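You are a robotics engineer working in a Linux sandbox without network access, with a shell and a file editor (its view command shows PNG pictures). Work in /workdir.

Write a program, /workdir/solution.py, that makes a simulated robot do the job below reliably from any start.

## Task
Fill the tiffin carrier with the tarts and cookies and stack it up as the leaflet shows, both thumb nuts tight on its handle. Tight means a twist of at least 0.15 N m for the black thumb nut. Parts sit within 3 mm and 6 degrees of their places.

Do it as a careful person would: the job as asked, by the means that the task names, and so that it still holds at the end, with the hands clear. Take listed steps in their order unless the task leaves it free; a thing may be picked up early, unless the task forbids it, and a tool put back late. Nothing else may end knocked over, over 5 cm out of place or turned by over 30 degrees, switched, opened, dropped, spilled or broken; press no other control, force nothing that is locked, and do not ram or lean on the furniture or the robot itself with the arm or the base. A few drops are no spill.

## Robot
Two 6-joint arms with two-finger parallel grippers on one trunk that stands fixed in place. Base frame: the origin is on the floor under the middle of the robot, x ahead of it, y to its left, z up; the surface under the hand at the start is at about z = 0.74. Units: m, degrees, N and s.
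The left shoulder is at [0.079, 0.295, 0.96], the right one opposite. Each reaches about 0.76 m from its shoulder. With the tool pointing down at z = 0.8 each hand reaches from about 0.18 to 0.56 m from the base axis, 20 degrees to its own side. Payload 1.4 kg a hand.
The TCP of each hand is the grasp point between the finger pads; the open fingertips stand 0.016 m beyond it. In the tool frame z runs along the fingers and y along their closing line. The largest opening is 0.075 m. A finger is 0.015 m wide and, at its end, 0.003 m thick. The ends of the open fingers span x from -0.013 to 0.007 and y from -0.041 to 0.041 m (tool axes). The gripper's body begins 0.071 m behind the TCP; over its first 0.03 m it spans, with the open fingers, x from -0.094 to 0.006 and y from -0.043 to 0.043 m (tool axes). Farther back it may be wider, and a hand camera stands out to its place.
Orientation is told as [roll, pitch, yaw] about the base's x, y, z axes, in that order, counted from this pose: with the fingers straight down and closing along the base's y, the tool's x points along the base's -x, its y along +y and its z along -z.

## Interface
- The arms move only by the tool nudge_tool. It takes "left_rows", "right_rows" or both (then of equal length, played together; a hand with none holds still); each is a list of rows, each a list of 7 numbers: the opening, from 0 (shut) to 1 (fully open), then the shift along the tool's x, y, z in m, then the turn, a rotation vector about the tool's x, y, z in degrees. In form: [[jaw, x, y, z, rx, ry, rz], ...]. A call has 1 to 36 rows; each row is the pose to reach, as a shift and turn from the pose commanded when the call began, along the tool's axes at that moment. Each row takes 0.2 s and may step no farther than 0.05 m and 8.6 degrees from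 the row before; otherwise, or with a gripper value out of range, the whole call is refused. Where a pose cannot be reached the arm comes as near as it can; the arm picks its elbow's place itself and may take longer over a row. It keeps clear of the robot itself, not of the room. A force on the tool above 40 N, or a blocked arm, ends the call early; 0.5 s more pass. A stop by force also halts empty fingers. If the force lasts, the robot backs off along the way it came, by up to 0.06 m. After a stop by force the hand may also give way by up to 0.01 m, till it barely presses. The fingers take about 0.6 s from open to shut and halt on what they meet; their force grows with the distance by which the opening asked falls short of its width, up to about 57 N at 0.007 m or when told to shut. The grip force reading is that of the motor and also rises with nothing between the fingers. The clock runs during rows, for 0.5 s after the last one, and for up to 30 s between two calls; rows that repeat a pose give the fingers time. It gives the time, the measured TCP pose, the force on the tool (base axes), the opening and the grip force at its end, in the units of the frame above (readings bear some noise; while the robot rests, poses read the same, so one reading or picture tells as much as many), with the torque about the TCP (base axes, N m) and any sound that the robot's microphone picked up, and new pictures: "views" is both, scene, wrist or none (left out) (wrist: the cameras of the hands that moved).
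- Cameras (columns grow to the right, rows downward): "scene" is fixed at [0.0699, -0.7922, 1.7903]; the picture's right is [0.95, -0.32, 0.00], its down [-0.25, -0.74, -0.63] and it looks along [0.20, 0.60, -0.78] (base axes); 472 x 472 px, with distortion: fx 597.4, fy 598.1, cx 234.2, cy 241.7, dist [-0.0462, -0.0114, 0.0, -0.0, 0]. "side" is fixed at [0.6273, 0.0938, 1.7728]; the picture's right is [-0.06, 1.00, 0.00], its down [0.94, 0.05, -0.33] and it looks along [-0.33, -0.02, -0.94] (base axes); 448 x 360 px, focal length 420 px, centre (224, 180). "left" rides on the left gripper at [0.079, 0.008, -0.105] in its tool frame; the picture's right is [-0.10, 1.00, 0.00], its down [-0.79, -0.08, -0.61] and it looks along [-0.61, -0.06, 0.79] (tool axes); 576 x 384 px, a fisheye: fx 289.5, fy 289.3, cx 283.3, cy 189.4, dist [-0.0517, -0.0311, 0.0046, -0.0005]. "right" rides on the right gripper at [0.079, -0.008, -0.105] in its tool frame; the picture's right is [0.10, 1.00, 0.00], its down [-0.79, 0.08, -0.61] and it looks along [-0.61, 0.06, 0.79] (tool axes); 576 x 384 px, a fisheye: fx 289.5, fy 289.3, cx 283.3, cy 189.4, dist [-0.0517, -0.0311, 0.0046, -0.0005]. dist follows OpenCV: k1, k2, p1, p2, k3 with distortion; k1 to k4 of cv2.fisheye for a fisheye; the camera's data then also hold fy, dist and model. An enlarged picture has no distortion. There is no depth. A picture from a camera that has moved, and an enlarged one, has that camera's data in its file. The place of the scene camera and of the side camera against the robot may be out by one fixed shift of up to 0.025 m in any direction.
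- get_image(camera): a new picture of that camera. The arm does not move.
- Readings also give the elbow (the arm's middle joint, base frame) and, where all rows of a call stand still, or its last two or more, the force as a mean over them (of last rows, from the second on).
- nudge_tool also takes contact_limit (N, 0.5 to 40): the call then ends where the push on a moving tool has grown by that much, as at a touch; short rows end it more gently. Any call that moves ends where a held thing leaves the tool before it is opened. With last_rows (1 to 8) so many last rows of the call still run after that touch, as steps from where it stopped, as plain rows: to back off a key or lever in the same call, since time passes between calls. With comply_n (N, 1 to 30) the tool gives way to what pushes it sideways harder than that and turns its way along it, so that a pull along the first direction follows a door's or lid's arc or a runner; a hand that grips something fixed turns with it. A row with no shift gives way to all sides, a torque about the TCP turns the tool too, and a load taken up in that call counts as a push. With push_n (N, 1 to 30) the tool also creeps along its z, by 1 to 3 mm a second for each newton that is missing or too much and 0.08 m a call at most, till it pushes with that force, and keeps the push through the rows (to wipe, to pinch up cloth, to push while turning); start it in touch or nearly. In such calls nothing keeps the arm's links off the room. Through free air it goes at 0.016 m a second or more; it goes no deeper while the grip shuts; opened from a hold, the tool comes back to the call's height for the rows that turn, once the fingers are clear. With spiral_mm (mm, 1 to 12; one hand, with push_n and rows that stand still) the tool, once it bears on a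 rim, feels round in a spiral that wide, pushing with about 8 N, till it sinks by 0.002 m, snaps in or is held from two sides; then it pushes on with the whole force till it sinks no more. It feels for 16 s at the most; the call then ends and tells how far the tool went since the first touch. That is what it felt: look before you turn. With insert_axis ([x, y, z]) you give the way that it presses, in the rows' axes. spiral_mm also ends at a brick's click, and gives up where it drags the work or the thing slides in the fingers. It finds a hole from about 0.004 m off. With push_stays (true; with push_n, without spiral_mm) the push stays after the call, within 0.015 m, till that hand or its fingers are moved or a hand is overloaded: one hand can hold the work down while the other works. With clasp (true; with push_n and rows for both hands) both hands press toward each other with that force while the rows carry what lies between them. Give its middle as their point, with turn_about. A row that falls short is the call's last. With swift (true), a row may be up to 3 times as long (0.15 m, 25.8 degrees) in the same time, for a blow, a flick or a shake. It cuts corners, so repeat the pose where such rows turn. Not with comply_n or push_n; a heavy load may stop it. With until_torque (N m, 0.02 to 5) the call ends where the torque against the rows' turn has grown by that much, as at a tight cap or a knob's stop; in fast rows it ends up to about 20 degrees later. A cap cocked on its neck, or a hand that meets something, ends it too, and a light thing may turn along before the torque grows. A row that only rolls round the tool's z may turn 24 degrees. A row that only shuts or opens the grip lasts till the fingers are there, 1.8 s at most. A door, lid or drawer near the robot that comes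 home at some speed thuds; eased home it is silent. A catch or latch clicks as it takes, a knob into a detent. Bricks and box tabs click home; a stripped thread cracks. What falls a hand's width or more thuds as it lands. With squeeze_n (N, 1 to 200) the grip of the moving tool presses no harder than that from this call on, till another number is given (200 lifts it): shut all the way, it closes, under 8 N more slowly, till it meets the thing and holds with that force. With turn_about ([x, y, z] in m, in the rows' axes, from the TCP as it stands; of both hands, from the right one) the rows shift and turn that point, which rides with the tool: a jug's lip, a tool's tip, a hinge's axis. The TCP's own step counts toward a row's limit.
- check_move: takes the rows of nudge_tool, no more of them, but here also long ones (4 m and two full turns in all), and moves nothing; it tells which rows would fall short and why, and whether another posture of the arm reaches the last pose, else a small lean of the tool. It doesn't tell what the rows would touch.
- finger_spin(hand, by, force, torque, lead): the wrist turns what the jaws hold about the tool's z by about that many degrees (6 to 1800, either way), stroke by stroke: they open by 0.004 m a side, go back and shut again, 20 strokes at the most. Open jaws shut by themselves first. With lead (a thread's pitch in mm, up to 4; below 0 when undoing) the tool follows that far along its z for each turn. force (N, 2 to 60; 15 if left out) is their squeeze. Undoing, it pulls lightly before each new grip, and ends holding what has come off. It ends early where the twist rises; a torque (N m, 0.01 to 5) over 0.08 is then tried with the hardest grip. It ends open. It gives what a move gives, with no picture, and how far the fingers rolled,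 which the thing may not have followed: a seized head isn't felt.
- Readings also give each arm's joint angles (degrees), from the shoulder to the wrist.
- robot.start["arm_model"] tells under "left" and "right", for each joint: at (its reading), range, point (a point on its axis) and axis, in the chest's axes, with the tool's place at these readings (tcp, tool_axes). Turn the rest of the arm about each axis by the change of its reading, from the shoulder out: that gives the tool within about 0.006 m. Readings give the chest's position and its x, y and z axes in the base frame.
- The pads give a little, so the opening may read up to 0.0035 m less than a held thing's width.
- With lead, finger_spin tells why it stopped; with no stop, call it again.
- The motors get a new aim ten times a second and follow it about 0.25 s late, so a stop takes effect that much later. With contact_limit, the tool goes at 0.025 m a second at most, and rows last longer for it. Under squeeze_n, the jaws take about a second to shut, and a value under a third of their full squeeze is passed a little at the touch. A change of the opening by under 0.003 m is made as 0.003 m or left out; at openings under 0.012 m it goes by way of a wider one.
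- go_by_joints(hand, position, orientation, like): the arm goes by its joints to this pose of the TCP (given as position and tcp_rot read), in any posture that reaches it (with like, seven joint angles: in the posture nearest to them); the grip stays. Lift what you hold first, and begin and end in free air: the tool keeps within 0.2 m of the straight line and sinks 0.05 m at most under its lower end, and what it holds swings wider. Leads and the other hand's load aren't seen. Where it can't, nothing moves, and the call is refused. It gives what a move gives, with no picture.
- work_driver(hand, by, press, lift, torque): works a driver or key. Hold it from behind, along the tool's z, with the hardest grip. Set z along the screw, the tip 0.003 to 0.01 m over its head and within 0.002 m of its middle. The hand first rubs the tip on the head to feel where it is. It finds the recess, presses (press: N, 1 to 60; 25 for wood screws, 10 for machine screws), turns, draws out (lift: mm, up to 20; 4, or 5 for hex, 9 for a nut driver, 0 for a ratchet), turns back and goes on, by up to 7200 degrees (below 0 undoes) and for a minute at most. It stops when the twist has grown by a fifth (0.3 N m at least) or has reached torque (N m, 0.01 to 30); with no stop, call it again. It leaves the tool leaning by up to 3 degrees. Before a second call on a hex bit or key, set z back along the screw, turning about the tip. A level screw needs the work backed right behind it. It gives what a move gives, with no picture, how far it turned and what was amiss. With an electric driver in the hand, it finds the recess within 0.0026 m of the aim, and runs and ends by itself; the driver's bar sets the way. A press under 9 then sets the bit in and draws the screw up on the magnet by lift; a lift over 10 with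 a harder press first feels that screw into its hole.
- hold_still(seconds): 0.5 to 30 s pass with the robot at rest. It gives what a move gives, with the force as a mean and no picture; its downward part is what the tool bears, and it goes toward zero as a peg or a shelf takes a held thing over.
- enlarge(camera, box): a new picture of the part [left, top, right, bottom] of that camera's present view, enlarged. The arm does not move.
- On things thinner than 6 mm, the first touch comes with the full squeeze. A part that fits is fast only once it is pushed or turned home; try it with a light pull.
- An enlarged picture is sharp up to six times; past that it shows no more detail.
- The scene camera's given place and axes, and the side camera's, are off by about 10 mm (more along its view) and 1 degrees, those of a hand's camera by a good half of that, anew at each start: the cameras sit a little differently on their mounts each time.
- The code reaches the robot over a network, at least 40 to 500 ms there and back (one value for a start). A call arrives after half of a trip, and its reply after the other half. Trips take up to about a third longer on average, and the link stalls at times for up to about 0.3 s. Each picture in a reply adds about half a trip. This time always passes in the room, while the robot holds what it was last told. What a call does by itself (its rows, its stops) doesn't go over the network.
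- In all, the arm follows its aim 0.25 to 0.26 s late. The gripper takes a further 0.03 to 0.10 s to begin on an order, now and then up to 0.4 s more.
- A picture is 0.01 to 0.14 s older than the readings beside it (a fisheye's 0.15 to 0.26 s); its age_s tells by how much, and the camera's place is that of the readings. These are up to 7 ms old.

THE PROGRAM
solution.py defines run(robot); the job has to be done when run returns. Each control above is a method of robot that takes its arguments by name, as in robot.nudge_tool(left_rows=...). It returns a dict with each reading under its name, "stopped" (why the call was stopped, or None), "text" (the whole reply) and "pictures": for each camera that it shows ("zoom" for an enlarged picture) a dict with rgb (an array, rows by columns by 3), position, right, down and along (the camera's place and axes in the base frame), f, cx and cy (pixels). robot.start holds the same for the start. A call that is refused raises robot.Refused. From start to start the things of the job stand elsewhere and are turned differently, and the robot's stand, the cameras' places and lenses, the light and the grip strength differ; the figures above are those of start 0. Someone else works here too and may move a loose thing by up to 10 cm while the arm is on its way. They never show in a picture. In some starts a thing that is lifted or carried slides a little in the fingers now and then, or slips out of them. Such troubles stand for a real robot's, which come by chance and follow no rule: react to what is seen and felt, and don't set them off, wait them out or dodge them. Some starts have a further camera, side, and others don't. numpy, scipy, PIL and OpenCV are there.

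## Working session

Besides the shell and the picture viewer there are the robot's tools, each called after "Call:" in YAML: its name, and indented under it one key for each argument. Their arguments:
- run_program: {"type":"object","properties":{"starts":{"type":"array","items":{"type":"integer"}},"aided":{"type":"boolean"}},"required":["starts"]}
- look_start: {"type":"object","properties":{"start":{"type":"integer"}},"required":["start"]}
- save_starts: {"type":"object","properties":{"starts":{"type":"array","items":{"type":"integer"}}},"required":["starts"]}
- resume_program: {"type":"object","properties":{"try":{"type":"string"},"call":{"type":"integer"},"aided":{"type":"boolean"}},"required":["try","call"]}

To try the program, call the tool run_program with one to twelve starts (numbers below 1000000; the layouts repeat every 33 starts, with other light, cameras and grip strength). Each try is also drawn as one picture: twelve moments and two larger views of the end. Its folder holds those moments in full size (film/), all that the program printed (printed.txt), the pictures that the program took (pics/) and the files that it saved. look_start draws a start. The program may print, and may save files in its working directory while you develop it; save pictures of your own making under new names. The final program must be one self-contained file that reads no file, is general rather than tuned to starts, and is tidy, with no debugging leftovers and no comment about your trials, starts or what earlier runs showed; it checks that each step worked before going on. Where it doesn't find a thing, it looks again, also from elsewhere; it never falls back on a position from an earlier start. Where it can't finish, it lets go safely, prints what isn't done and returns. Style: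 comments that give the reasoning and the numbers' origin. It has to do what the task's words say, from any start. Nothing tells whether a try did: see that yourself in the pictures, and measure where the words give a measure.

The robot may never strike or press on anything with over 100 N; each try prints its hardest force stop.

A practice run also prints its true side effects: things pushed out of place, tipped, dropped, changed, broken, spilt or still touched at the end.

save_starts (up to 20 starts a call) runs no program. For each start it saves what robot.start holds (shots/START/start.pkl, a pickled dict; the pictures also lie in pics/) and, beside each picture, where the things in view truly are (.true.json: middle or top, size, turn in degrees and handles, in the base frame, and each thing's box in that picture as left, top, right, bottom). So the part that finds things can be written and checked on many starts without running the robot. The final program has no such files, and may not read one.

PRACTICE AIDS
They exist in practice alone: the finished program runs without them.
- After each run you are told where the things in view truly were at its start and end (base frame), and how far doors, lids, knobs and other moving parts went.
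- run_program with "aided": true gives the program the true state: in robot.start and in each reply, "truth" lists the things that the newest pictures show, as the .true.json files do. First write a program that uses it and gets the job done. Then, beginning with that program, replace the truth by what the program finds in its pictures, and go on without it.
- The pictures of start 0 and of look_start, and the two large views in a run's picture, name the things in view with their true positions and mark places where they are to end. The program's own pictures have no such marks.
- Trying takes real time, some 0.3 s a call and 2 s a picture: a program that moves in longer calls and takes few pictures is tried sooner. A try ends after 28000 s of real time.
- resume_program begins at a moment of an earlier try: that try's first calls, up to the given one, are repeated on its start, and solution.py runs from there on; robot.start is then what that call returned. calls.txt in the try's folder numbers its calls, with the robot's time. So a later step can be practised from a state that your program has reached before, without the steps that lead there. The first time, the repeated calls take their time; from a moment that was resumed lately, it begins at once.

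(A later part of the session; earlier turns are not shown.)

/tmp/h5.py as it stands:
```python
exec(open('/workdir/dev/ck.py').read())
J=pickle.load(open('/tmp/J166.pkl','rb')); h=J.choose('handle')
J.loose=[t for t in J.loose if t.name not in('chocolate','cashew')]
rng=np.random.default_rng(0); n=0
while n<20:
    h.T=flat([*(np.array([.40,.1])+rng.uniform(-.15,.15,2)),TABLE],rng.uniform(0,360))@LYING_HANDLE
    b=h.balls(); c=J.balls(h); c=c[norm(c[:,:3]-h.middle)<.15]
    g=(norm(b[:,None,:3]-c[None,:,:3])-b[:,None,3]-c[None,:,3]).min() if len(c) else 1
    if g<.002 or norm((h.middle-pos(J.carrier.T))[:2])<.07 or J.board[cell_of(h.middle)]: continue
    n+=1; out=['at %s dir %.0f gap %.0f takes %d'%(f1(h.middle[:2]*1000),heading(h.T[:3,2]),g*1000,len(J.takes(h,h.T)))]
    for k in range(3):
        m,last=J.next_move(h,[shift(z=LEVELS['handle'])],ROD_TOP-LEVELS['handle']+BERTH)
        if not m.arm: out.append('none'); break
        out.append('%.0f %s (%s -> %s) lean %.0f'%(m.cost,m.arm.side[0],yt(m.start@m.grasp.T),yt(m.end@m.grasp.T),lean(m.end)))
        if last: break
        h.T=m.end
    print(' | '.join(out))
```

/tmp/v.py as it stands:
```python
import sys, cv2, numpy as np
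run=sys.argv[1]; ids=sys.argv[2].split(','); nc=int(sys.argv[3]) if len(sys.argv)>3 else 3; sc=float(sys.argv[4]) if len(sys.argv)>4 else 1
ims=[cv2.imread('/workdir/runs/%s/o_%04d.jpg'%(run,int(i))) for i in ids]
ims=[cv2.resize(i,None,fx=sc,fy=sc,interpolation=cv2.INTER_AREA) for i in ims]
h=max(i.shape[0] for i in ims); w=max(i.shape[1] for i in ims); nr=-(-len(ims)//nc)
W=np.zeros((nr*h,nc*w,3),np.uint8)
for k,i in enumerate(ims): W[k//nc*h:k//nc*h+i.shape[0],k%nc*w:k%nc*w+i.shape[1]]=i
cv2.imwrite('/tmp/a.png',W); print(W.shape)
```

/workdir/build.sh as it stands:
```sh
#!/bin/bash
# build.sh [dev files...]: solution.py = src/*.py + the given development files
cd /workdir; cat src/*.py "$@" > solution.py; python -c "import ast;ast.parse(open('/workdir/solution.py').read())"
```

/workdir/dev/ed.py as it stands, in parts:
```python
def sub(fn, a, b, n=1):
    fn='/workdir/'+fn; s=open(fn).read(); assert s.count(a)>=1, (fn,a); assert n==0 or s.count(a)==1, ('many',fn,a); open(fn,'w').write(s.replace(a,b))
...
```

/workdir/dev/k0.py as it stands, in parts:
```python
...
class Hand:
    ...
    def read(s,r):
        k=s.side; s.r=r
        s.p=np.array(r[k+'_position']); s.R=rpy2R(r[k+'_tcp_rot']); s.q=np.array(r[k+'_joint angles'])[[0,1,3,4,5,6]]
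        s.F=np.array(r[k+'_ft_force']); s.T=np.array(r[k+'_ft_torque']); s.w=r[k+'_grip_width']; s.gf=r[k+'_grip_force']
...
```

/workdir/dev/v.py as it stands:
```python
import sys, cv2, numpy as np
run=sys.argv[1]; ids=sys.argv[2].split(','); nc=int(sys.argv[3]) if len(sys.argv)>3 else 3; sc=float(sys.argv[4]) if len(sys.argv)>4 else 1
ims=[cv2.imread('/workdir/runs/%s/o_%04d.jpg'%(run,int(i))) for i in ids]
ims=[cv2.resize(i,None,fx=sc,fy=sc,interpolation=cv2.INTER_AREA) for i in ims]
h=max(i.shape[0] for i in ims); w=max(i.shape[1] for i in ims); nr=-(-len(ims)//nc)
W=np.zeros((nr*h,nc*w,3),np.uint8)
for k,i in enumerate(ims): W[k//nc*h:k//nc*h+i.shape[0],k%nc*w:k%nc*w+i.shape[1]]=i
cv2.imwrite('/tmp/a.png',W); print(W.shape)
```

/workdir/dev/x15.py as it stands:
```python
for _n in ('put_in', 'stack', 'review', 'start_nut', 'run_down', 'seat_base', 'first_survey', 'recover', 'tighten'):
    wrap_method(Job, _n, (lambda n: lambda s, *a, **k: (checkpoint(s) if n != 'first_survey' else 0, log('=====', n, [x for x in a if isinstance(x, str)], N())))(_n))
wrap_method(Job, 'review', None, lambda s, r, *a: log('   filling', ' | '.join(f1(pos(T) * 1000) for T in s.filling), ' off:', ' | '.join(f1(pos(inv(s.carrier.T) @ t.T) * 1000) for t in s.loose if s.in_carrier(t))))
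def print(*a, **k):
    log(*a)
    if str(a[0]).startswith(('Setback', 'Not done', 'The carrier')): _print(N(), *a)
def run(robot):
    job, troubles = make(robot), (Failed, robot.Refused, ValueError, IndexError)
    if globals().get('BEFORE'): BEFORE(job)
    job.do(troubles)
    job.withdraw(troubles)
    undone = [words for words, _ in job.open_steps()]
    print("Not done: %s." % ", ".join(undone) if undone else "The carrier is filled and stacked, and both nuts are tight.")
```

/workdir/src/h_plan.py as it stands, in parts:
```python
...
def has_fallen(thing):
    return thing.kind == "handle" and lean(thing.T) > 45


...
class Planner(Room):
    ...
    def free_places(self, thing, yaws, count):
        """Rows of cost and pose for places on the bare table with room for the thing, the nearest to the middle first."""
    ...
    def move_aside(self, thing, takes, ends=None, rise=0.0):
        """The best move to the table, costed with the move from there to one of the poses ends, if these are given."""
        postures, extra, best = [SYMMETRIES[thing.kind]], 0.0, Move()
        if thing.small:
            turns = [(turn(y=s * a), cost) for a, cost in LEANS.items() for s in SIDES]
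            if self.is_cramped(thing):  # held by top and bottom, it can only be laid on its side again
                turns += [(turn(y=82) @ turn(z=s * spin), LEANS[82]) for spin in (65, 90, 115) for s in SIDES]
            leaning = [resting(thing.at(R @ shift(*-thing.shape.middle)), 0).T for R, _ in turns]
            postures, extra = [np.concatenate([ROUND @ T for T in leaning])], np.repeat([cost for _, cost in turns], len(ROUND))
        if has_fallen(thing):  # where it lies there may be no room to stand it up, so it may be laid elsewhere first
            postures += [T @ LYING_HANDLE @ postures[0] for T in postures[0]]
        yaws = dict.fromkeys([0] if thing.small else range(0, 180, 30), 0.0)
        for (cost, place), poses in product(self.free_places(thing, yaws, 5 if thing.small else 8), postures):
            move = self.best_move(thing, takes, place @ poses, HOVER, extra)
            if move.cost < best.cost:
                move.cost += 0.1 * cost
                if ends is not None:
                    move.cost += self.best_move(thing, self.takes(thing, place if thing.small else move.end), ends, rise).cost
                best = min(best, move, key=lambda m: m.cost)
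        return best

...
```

```bash
cd /workdir; cat > /tmp/e3.py <<'EOF'
exec(open('/workdir/dev/ed.py').read())
sub('src/h_plan.py', '''        for (cost, place), poses in product(self.free_places(thing, yaws, 5 if thing.small else 8), postures):
''', '''        count = 5 if thing.small else 50 if has_fallen(thing) else 8
        for (cost, place), poses in product(self.free_places(thing, yaws, count), postures):
''')
EOF
python /tmp/e3.py; ./build.sh dev/hook0.py dev/hook1.py dev/x15.py; time OMP_NUM_THREADS=1 timeout 550 python /tmp/h5.py | cut -c1-150
```

```text
at 255.0 194.0 dir -121 gap 56 takes 2 | 27 l (yaw 59 tilt -15 -> yaw 90 tilt -15) lean 90 | 14 r (yaw 90 tilt 40 -> yaw 172 tilt -50) lean 0
at 530.5 194.8 dir -89 gap 30 takes 4 | 27 l (yaw 91 tilt -15 -> yaw 90 tilt -15) lean 90 | 14 r (yaw 90 tilt 40 -> yaw 172 tilt -50) lean 0
at 302.7 209.0 dir 105 gap 42 takes 7 | 14 l (yaw -75 tilt 48 -> yaw -90 tilt -42) lean 0 | 1 l (yaw -90 tilt 10 -> yaw -8 tilt 10) lean 0
at 287.3 151.2 dir 143 gap 47 takes 2 | 42 r (yaw -37 tilt -0 -> yaw 90 tilt -0) lean 90 | 14 r (yaw 90 tilt 40 -> yaw 172 tilt -50) lean 0
at 544.3 155.7 dir 144 gap 15 takes 4 | 38 l (yaw -36 tilt 15 -> yaw 60 tilt 15) lean 90 | 13 r (yaw 60 tilt 48 -> yaw 172 tilt -42) lean 0
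at 395.8 216.8 dir -114 gap 7 takes 2 | 38 l (yaw 66 tilt -15 -> yaw 90 tilt -15) lean 90 | 14 r (yaw 90 tilt 40 -> yaw 172 tilt -50) lean 0
at 275.2 199.8 dir -167 gap 45 takes 2 | 29 l (yaw 13 tilt -15 -> yaw 90 tilt -15) lean 90 | 14 r (yaw 90 tilt 40 -> yaw 172 tilt -50) lean 0
at 321.8 212.9 dir -69 gap 56 takes 0 | none
at 309.9 232.6 dir 41 gap 39 takes 5 | 23 l (yaw 41 tilt 0 -> yaw -120 tilt -0) lean 90 | 13 r (yaw 60 tilt 48 -> yaw 172 tilt -42) lean 0
at 281.6 138.7 dir -116 gap 6 takes 10 | 13 r (yaw 64 tilt 48 -> yaw 172 tilt -42) lean 0
at 382.1 236.4 dir 90 gap 30 takes 6 | 14 l (yaw -90 tilt 48 -> yaw -90 tilt -42) lean 0 | 1 l (yaw -90 tilt 10 -> yaw -8 tilt 10) lean 0
at 534.7 88.0 dir -177 gap 33 takes 0 | none
at 529.6 -15.5 dir 172 gap 11 takes 7 | 19 r (yaw -8 tilt 40 -> yaw 172 tilt -50) lean 0
at 528.2 240.4 dir -85 gap 63 takes 7 | 24 l (yaw -85 tilt 15 -> yaw -120 tilt 15) lean 90 | 13 r (yaw 60 tilt 48 -> yaw 172 tilt -42) lean 0
at 509.1 244.4 dir -105 gap 59 takes 2 | 27 l (yaw 75 tilt -15 -> yaw 90 tilt -15) lean 90 | 14 r (yaw 90 tilt 40 -> yaw 172 tilt -50) lean 0
at 294.6 241.8 dir -130 gap 61 takes 8 | 24 l (yaw -130 tilt 15 -> yaw -120 tilt 15) lean 90 | 13 r (yaw 60 tilt 48 -> yaw 172 tilt -42) lean 0
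at 496.7 94.0 dir -6 gap 2 takes 0 | none
at 490.6 227.1 dir 6 gap 16 takes 2 | 23 l (yaw 6 tilt 15 -> yaw -120 tilt 15) lean 90 | 13 r (yaw 60 tilt 48 -> yaw 172 tilt -42) lean 0
at 262.2 169.6 dir 131 gap 39 takes 4 | 32 r (yaw -49 tilt -0 -> yaw 90 tilt -0) lean 90 | 14 r (yaw 90 tilt 40 -> yaw 172 tilt -50) lean 0
at 258.5 165.8 dir -84 gap 49 takes 9 | 14 r (yaw 96 tilt 40 -> yaw 172 tilt -50) lean 0
real	0m39.232s
user	0m38.713s
sys	0m0.513s
```

```bash
cd /workdir; grep -n "Setback" runs/055_start195/log.txt; n=$(grep -n "Setback with putting" runs/055_start195/log.txt | head -1 | cut -d: -f1); sed -n "$((n-150)),$((n+3))p" runs/055_start195/log.txt | grep -v "in hand" | cut -c1-120 | awk 'NR<75 || NR>95'
```

```text
257:Setback with the four chocolate pastries: the chocolate is not at its place.
781:Setback with putting on the nuts: the nut would not go onto the rods.
   951 fit base 0.60 d 0.1 0.7 0.8 -0.4 -0.3 0.1
   951 fit handle 0.65 d 0.3 -0.0 -0.6 0.2 0.4 0.2
   954 fit base 0.63 d -1.5 -0.2 -0.4 -0.5 -0.1 -0.1
   954 fit handle 0.65 d -0.3 -0.1 0.3 -0.2 -0.1 -0.2
   959 fit base 0.65 d -0.5 -0.7 0.1 -0.5 -0.1 -0.1
   959 fit handle 0.66 d -0.1 0.0 0.1 0.0 -0.1 0.0
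      misses -0.7 -0.6 2.8 -0.7 -0.7 2.9
   962 fit base 0.64 d 1.1 0.8 -0.2 -0.5 -0.3 0.1
   962 fit handle 0.66 d -0.0 -0.0 0.0 0.0 0.0 0.0
      misses -1.0 0.7 2.8 -1.0 1.3 2.8
   964 fit base 0.65 d 0.3 0.1 0.1 -0.5 -0.3 0.0
   964 fit handle 0.66 d 0.0 0.0 -0.0 0.0 -0.0 0.0
      misses -0.7 -0.2 2.8 -0.7 0.0 3.1
   966 fit base 0.64 d -0.4 0.2 0.0 -0.4 -0.0 -0.0
   966 fit handle 0.66 d 0.0 0.0 -0.0 0.0 0.1 0.0
      misses -0.3 0.1 -3.5 -0.3 0.2 -3.3
   969 fit base 0.65 d 0.2 0.2 -0.2 -0.4 -0.2 0.1
   969 fit handle 0.65 d -0.1 0.0 0.1 0.0 -0.1 -0.0
      misses -0.5 -0.2 -7.3 -0.5 0.0 -6.9
   971 fit base 0.64 d 0.2 -0.1 -0.3 -0.5 -0.2 0.0
   971 fit handle 0.67 d 0.0 0.0 -0.0 -0.1 -0.1 -0.1
   973 grip 65.6 -> 65.3 F 0.0
   975 fit base 0.63 d 0.2 0.5 0.3 0.0 0.0 -0.2
   975 fit base 0.63 d 0.1 -0.0 -0.1 -0.1 -0.0 0.1
   975 fit handle 0.63 d -0.2 -0.1 0.3 -0.0 0.3 -0.1
===== start_nut [] 975
 975 pick nut at 252.0 136.0 740.0 lean 0 left cost 1.2 yaw -60 tilt 10 -> 446.6 156.0 854.5 lean 1 yaw 49 tilt 10
   980 examine nut doubt 0.01 -> nut lean 0 score 0.76 lead 0.38 d 1.7 -1.2 1.3 (0.6s)
 980 pick nut at 253.6 134.8 741.3 lean 0 left cost 0.9 yaw -60 tilt 10 -> 446.6 156.0 854.5 lean 1 yaw 49 tilt 10
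   983 fit nut 0.82 d 0.4 -0.3 -0.3 0.1 0.3 -0.0
   986 fit nut 0.84 d 0.1 -0.1 -0.6 0.1 0.2 -0.0
   989 fit nut 0.80 d 0.5 0.2 -0.1 -0.0 0.1 -0.0
   990 grip 0.0 -> 22.6 F 26.6
   993 fit nut 0.85 d -1.4 -0.3 0.4 -0.0 0.0 0.0
   998 fit base 0.62 d -1.5 -0.6 -0.7 -0.2 -0.2 -0.2
   998 fit nut 0.84 d 0.5 0.5 -0.7 -0.0 0.0 -0.0
   1004 fit base 0.61 d -0.2 -0.2 0.3 -0.1 -0.2 -0.1
   1004 fit nut 0.83 d 0.7 0.6 -1.0 0.0 0.0 -0.0
      misses -0.2 0.6 1.8
   1007 fit base 0.62 d 0.2 0.3 -0.3 -0.1 -0.1 0.1
   1007 fit nut 0.83 d 0.7 0.7 -1.0 0.0 -0.0 0.0
      misses -0.2 -0.7 -2.5
   1012 fit base 0.62 d 0.2 -0.2 -0.0 -0.2 -0.2 0.1
   1012 fit nut 0.83 d 0.7 0.7 -1.0 0.0 -0.0 0.0
      misses 0.0 -0.7 -2.7
   1018 fit base 0.62 d -0.3 0.2 0.1 -0.2 -0.2 -0.0
   1018 fit nut 0.83 d 0.7 0.7 -1.0 0.0 0.0 0.0
      misses -0.7 0.8 2.1
   1022 fit base 0.62 d 0.4 0.1 0.3 -0.2 -0.1 0.0
   1022 fit nut 0.83 d 0.6 0.7 -1.0 0.0 -0.0 0.0
      misses -0.3 0.9 1.7
   1026 fit base 0.62 d -0.2 -0.1 -0.4 -0.1 -0.1 -0.1
   1026 fit nut 0.83 d 0.6 0.7 -1.0 0.0 0.0 0.0
      misses 0.6 0.2 2.8
   1028 fit base 0.61 d -0.0 -0.2 0.3 -0.1 -0.1 -0.1
   1028 fit nut 0.83 d 0.7 0.7 -1.0 0.0 -0.0 0.0
      misses -0.0 -0.8 -2.0
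   1034 fit base 0.62 d -0.0 0.2 -0.2 -0.1 -0.1 0.2
   1034 fit nut 0.83 d 0.6 0.6 -0.9 0.0 -0.0 0.0
      misses -1.3 -0.5 4.3
   1038 fit base 0.62 d -0.5 -0.8 0.2 -0.2 -0.1 -0.1
   1038 fit nut 0.82 d 0.7 0.7 -1.0 -0.0 0.0 -0.0
      misses -0.1 0.3 2.1
   1041 fit base 0.62 d 0.1 0.0 -0.2 -0.1 -0.1 -0.0
   1041 fit nut 0.82 d 0.6 0.7 -1.0 0.0 -0.0 0.0
      misses -0.5 -0.5 -2.0
   1047 fit base 0.62 d 0.4 0.8 0.1 -0.1 -0.2 0.1
   1047 fit nut 0.82 d 0.7 0.7 -1.0 0.0 0.0 -0.0
      misses -2.1 0.8 3.7
   1051 fit base 0.62 d 0.2 0.2 -0.0 -0.1 -0.1 0.1
   1051 fit nut 0.83 d 0.6 0.7 -1.0 -0.0 0.0 -0.0
      misses 0.2 1.3 4.1
   1055 fit base 0.62 d -0.5 -0.6 -0.1 -0.2 -0.1 -0.1
   1055 fit nut 0.82 d 0.6 0.6 -0.9 0.0 0.0 -0.0
      misses -0.3 0.6 1.7
   1089 fit base 0.61 d 0.1 -0.4 -0.2 -0.1 -0.1 -0.0
   1089 fit nut 0.80 d 0.7 0.7 -1.0 -0.0 0.0 -0.0
      misses -0.6 -0.2 -2.0
   1095 fit base 0.62 d 0.0 0.4 0.2 -0.2 -0.2 0.2
   1095 fit nut 0.82 d 0.5 0.5 -0.8 -0.0 0.0 -0.0
      misses -1.1 0.1 1.3
   1099 fit base 0.62 d -0.2 -0.3 -0.1 -0.1 -0.2 0.0
   1099 fit nut 0.82 d 0.6 0.6 -0.9 0.0 0.0 -0.0
      misses -1.2 0.8 3.1
   1103 fit base 0.62 d -0.1 -0.4 0.2 -0.2 -0.1 -0.0
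   1103 fit nut 0.83 d 0.7 0.7 -1.0 0.0 0.0 0.0
      misses -0.8 -0.3 3.9
   1106 fit base 0.62 d 0.4 1.0 -0.2 -0.1 -0.1 0.1
   1106 fit nut 0.82 d 0.6 0.7 -1.0 0.0 -0.0 0.0
      misses -0.6 -0.0 -2.0
   1109 fit base 0.62 d 0.1 0.1 -0.2 -0.2 -0.1 -0.0
   1109 fit nut 0.83 d 0.7 0.7 -1.0 0.0 -0.0 0.0
      misses -0.6 -0.1 -2.0
Setback with putting on the nuts: the nut would not go onto the rods.
===== recover [] 1110
   1111 grip 0.0 -> 22.6 F 25.7
   1113 fit nut 0.84 d -0.2 -0.3 0.2 -0.0 0.0 -0.0
```

```bash
cd /workdir; cat src/k_nuts.py
```

```text
# ---------------------------------------------------------------------------------------------
# The nuts. Each hand turns the nut on its own side, in strokes about the rod with the fingers
# tilted, so that the hand passes over the handle and stays in its own half.
# ---------------------------------------------------------------------------------------------
NUT_OPENING = 32 * MM
NUT_SEAT = shift(ROD_X, 0, LEVELS["nut"])
STROKE_STEP = 7.5
PITCH = 1 * MM  # as measured: six turns take a nut from the top of the thread to its seat
# Twists as read (N m). A free nut reads 0.05, for the joints' friction, give or take 0.025. A light grip of 12 N
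# slips at 0.15, before the carrier would turn along. Tight is the task's 0.15 beyond free, and as much again to be safe.
LIGHT, HARD, SNUG, TIGHT = 12, 45, 0.125, 0.31


def stroke_table():
    """For each tilt, the tool's poses round a nut, clockwise, and which of them clear the handle and the other hand."""
    shape = stack_on(stack_on(SHAPES["base"], "lid", shift(z=LEVELS["lid"])), "handle", shift(z=LEVELS["handle"]))
    balls, hand, table = shape.balls[norm(shape.balls[:, :2] - [ROD_X, 0]) > 13 * MM], Gripper.at(NUT_OPENING), {}
    for tilt in (35, 42, 50, 60):
        poses = np.array([Grasp((0, 0, 12), yaw, tilt, 6.5, 0, 0).T for yaw in np.arange(360, 0, -STROKE_STEP)])
        table[tilt] = poses, np.array([hand.clearance(T, balls) > 3 * MM and apply(T, hand.corners)[:, 0].min() > 6 * MM
                                       for T in NUT_SEAT @ poses])
    return table


STROKES = stroke_table()


def own_end(arm, T):
    """The carrier's pose T, turned by half if need be, so that this arm's rod is on its x axis."""
    return T if (T[1, 0] > 0) == (arm.side == "left") else T @ turn(z=180)


def best_stroke(arm, T):
    """The tool's poses, in the nut's frame, along the best stroke on a carrier at T; and its length in degrees."""
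    best = 0, []
    for tilt, (poses, clear) in STROKES.items():
        world = own_end(arm, T) @ NUT_SEAT @ poses
        run = []
        for pose, ok in zip(poses, clear & (np.minimum(arm.margin(world), arm.margin(raised(world, 0.025))) > 6)):
            run = run + [pose] if ok else []
            # Past 100 degrees a stroke gains little, and a steep hand sees and feels better than a flat one.
            worth = min(STROKE_STEP * (len(run) - 1), 100) * (1 - tilt / 100)
            if worth > best[0]:
                best = worth, run
    return best[1]


class Fastener(Stacker):
    def __init__(self, robot):
        super().__init__(robot)
        self.nuts = {}  # for each arm, the height of its nut on the rod
        self.seated = self.tight = False

    def awkwardness(self, T):
        """How hard the work is on a base at T: it grows with the reach of the farther arm, and as the nuts' strokes get short."""
        reach = max(norm((pos(T) - arm.kin.waist)[:2]) for arm in self.arms)
        stroke = STROKE_STEP * (min(len(best_stroke(arm, T)) for arm in self.arms) - 1)
        return (max(reach - 0.47, 0) / 0.03) ** 2 + (max(80 - stroke, 0) / 10) ** 2

    def move_to_seat(self, ignored=()):
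        """The move of the base that makes up best for its trouble, were the ignored things not there."""
        base, loose = self.carrier, self.loose
        self.loose = [t for t in loose if t not in ignored]
        takes, best = self.takes(base, base.T), Move(self.awkwardness(base.T) - 4)
        for cost, place in self.free_places(base, {90 + d: (d / 15) ** 2 for d in span(30, 5)}, 12):
            move = self.best_move(base, takes, place @ SYMMETRIES["base"], HOVER)
            move.cost = self.awkwardness(place) + 0.4 * (move.cost + cost)
            best = min(best, move, key=lambda m: m.cost)
        self.loose = loose
        return best

    def seat_base(self):
        """Far off, the hands would work flat and at full stretch, and they can't turn a nut that lies behind the handle.

        So such a base is first set nearer and crosswise. If the handle lies there, that is moved out of the way.
        """
        handle = self.choose("handle")
        move, better = self.move_to_seat(), self.move_to_seat([handle])
        if better.arm and better.cost < move.cost - 3:
            self.loose.append(self.carrier.at(better.end))
            aside = self.move_aside(handle, self.takes(handle, handle.T))
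            self.loose.pop()
            if aside.cost < 15:
                self.set_aside(handle, aside)
                move = self.move_to_seat()
        if move.arm:
            self.set_aside(self.carrier, move)
            if not self.look_at_part(move.arm, self.carrier):
                raise Lost("the base is not where it was set down")
        self.seated = True

    def nut_of(self, arm):
        return Thing("nut", "nut", own_end(arm, self.carrier.T) @ shift(ROD_X, 0, self.nuts[arm]))

    def things(self, but=None):
        return super().things(but) + [self.nut_of(arm) for arm in self.nuts]

    def start_nut(self):
        """Slip a nut over a free rod, down to where the thread begins."""
        seats = {arm: inv(self.carrier.T) @ own_end(arm, self.carrier.T) @ NUT_SEAT for arm in self.arms if arm not in self.nuts}
        arm, place = self.fetch("nut", list(seats.values()), ROD_TOP - LEVELS["nut"] + BERTH)
        owner, thing = min(seats, key=lambda a: norm(pos(seats[a]) - pos(place))), arm.load
        self.thread(arm, place)
        self.let_go(arm)
        self.loose.remove(thing)
        self.nuts[owner] = ROD_TOP - 8 * MM  # it slides on so far
        if not self.look_at_nut(arm, owner) or self.nuts[owner] > ROD_TOP - 3 * MM:
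            del self.nuts[owner]
            raise Lost("the nut did not stay on its rod")

    def look_at_nut(self, arm, owner):
        """Measure how high the owner's nut is on its rod, and tell whether it is there at all."""
        view = self.look_at_carrier(arm, self.nut_of(owner))
        nut = self.nut_of(owner)
        seen = refit(nut, view, [0.4, 0.4, 3, 0.3, 0.3, 0.3], grid([0], [0], span(8 * MM, 0.5 * MM), [0], [0], [0]), [self.carrier])
        self.nuts[owner] = (inv(self.carrier.T) @ nut.T)[2, 3]
        return seen

    def stroke_poses(self, arm, most):
        """The middle part, most degrees long at the most, of the best stroke on this arm's nut."""
        run = best_stroke(arm, self.carrier.T)
        if len(run) < 3:
            raise Failed("the %s hand cannot turn its nut" % arm.side)
        count = min(len(run), 1 + round(most / STROKE_STEP))
        return [self.nut_of(arm).T @ T for T in run[(len(run) - count) // 2:][:count]]

    def straddle(self, arm, most, part):
        """Set the open fingers about the arm's nut, this part of the way along a stroke, and give the stroke."""
        def entry():
            poses = self.stroke_poses(arm, most)
            return poses[int(part * len(poses))]

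        d = gap(arm.T, entry())
        if norm(d[:3]) > 8 * MM or norm(d[3:]) > 12:
            self.route(arm, raised(entry(), 25 * MM), NUT_OPENING)
            self.look_at_nut(arm, arm)
            arm.follow([entry()], pace=0.008, rest=0, shake=True)
        if not self.look_at_nut(arm, arm):
            raise Failed("the nut is not to be seen on its rod")
        arm.follow([entry()], pace=0.008, rest=0, shake=True)
        arm.settle(entry(), within=0.8 * MM, tries=2)
        return self.stroke_poses(arm, most)

    @staticmethod
    def twist(arm):
        return arm.reply[arm.side + "_ft_torque"][2]

    def run_down(self):
        """Spin the nuts down with a light grip till they are snug.

        One nut seated well ahead of the other would tip the lid up at the other rod, so the higher one goes next.
        A hand waits halfway along its stroke; at the end nearer the robot it would be in the other arm's way.
        """
        last_turns = dict.fromkeys(self.arms, 0.0)  # made where the seat seems less than a turn away
        for _ in range(60):
            arm = max((arm for arm in self.arms if last_turns[arm] < 2), key=self.nuts.get, default=None)
            if not arm:
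                return
            poses = self.straddle(arm, 100, 0.5)
            half = len(poses) // 2
            turns, free_turns = STROKE_STEP * (len(poses) - 1) / 360, (self.nuts[arm] - LEVELS["nut"]) / PITCH - 0.8
            for _ in range(np.clip(int(free_turns / turns), 1, 4)):
                arm.play_poses(poses[half], poses[half - 1::-1])
                arm.opening = 0
                arm.play_poses(poses[0], poses + poses[-1:] * 2, squeeze_n=LIGHT)
                if free_turns < 0:
                    last_turns[arm] += 2 if self.twist(arm) > SNUG else turns
                arm.opening = NUT_OPENING
                arm.play_poses(poses[-1], poses[:half - 1:-1])
                self.nuts[arm] -= turns * PITCH
        raise Failed("the nuts do not go down their threads")

    def hold_nut(self, arm):
        """Take hold of the arm's nut at the beginning of a short stroke, and give the stroke."""
        poses = self.straddle(arm, 55, 0)
        arm.grip(0, squeeze_n=LIGHT)
        if abs(arm.width - 22.5 * MM) > 3 * MM:
            raise Failed("the %s hand did not close on its nut" % arm.side)
        return poses

    def wrench(self, arm, poses):
        """Turn the held nut step by step along the stroke, let go of it, and tell whether it came tight."""
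        arm.grip(0, squeeze_n=HARD)
        for k in range(1, len(poses)):
            arm.play_poses(poses[k - 1], [poses[k]] * 3)
            tight = self.twist(arm) > TIGHT
            if tight:
                break
        arm.play_poses(poses[k], [poses[k - 1]] * 2)  # the wrist is wound up by more than this step
        arm.opening = NUT_OPENING
        arm.play_poses(poses[k - 1], poses[k - 1:k] * 2 + poses[k - 1::-1])
        return tight

    def tighten(self):
        """Tighten each nut while the other hand holds the carrier by the other; then try the first one again."""
        strokes = {arm: self.hold_nut(arm) for arm in self.arms}
        for arm in (*self.arms, self.arms[0]):
            for _ in range(8):
                tight = self.wrench(arm, strokes[arm])
                strokes[arm] = self.hold_nut(arm)
                if tight:
                    break
            else:
                raise Failed("the %s nut does not come tight" % arm.side)
        for arm in self.arms:
            arm.grip(NUT_OPENING)
            arm.follow([raised(arm.T, 25 * MM)], pace=0.01)

    def fasten(self):
        for arm in self.arms:
            self.park(arm)
        self.run_down()
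        self.tighten()
        self.tight = True
```

```bash
cd /workdir; n=$(grep -n "Setback with putting" runs/055_start195/log.txt | head -1 | cut -d: -f1); sed -n "$((n+3)),$((n+120))p" runs/055_start195/log.txt | grep -E "pick|misses|=====|grip|nut (l|r)" | cut -c1-130 | head -40; python dev/v.py 055_start195 1004,1007,1012,1028,1041,1109 3 0.9
```

```text
   1120 grip 30.7 -> 30.6 F 0.0
      nut left 118.00 carrier 449.4 88.8 742.4 -0.2 -0.1 93.3 
      nut right 118.00 carrier 451.5 91.2 743.8 -0.3 -0.2 92.9 
===== start_nut [] 1169
 1169 pick nut at 330.0 36.0 740.0 lean 0 left cost 1.1 yaw -45 tilt 20 -> 454.1 24.9 855.6 lean 0 yaw -57 tilt 20
   1173 examine nut doubt 0.02 -> nut lean 0 score 0.76 lead 0.34 d 1.7 -2.6 2.3 (0.3s)
 1173 pick nut at 331.6 33.3 742.3 lean 0 left cost 0.8 yaw -45 tilt 20 -> 454.1 24.9 855.6 lean 0 yaw -57 tilt 20
   1183 grip 0.0 -> 22.6 F 26.0
      misses 1.5 -1.6 1.8
      misses -1.0 -1.6 6.4
      misses -0.8 -0.2 2.1
      misses -0.1 -0.1 -8.9
      misses -0.2 -0.1 -8.9
   1214 grip 30.7 -> 30.6 F 0.1
      nut right 116.94 carrier 449.7 87.4 743.5 0.1 0.1 93.2 
===== start_nut [] 1217
 1217 pick nut at 206.0 -66.0 740.0 lean 0 left cost 2.0 yaw -30 tilt -10 -> 446.2 153.5 855.4 lean 0 yaw 78 tilt -10
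   1222 examine nut doubt 0.03 -> nut lean 0 score 0.67 lead 0.18 d 1.9 0.1 5.2 (0.5s)
 1222 pick nut at 207.9 -66.0 745.2 lean 0 left cost 1.7 yaw -30 tilt -10 -> 446.2 153.5 855.4 lean 0 yaw 78 tilt -10
   1234 grip 0.0 -> 22.6 F 27.4
      misses -1.7 1.1 3.2
      misses -1.1 -0.1 3.3
      misses -1.5 -0.1 2.8
      misses -1.2 0.1 -2.3
      misses -1.2 -0.0 -2.4
      misses -0.5 2.4 2.6
      misses -1.0 -1.2 4.4
      misses -0.7 0.0 3.5
      misses -0.7 0.6 -6.5
      misses -0.6 0.9 -7.8
   1283 grip 30.7 -> 30.6 F 0.0
      nut left 118.15 carrier 449.8 88.3 742.4 -0.4 0.1 93.3 
===== run_down [] 1287
      nut left 116.99 carrier 451.2 88.5 742.7 -0.2 0.4 93.2 
      nut left 117.14 carrier 451.2 89.0 742.6 -0.1 0.4 93.2 
      nut right 117.26 carrier 450.0 90.2 743.9 0.2 -0.1 93.6 
(1036, 1554, 3)
```

View /tmp/a.png

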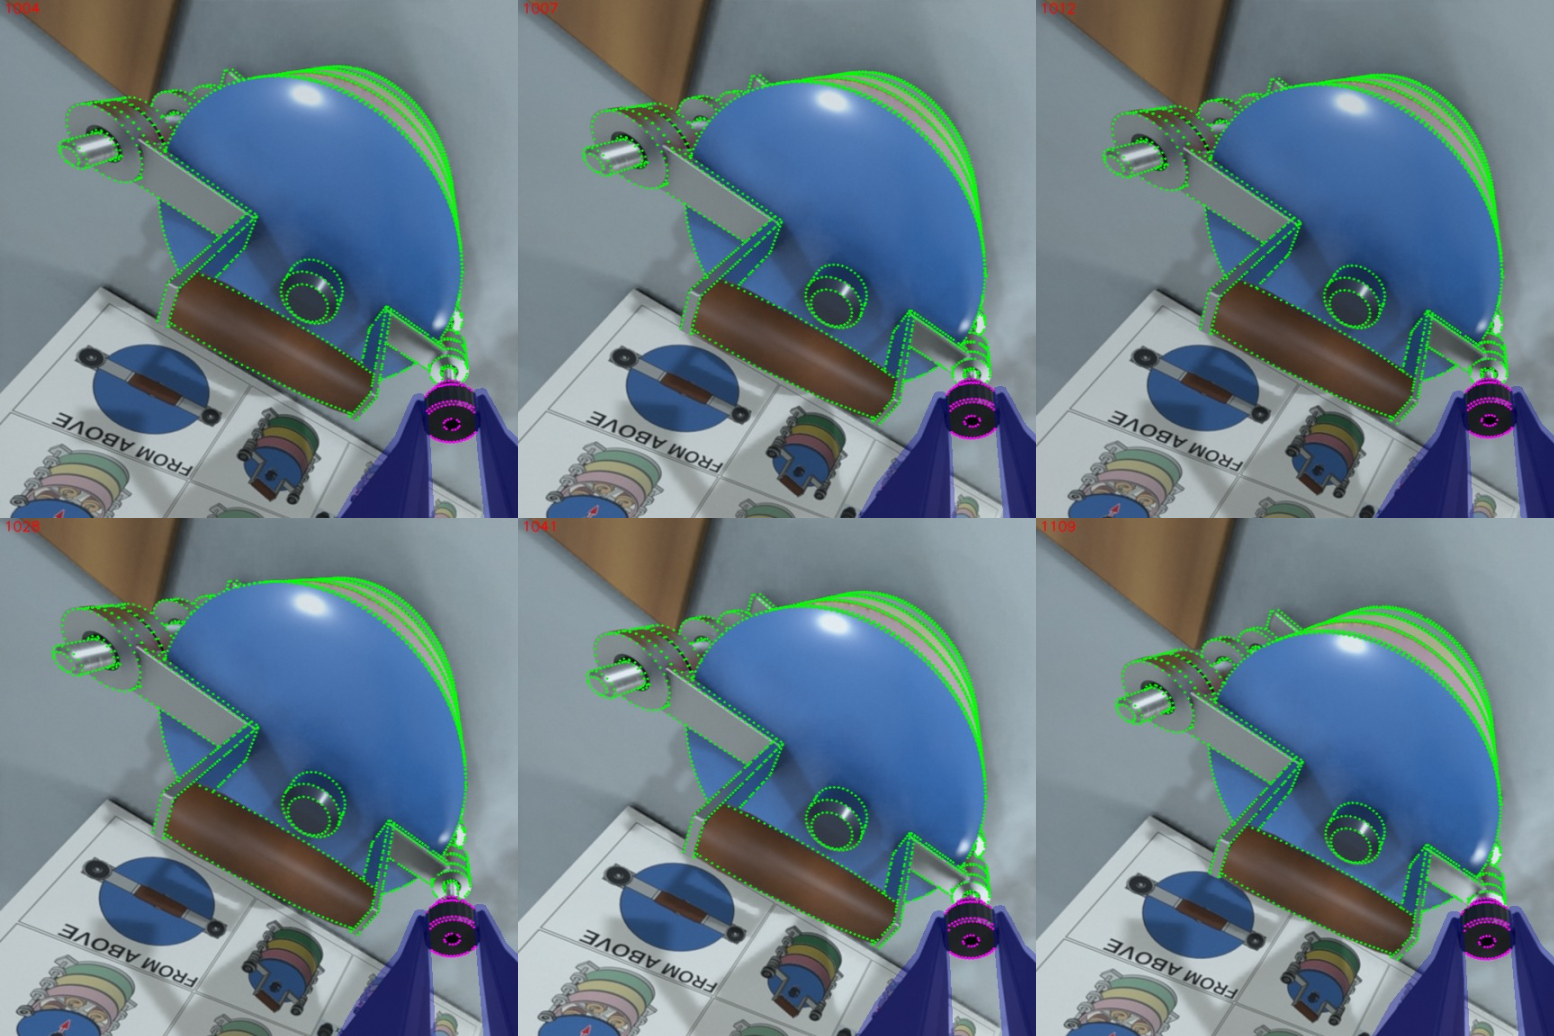

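```bash
cd /workdir; ./build.sh dev/hook0.py dev/hook1.py dev/x15.py; rm -rf /tmp/src056; cp -r src /tmp/src056; df -h /workdir | tail -1
```

```text
/dev/vda        252G   42G   40G  52% /
```

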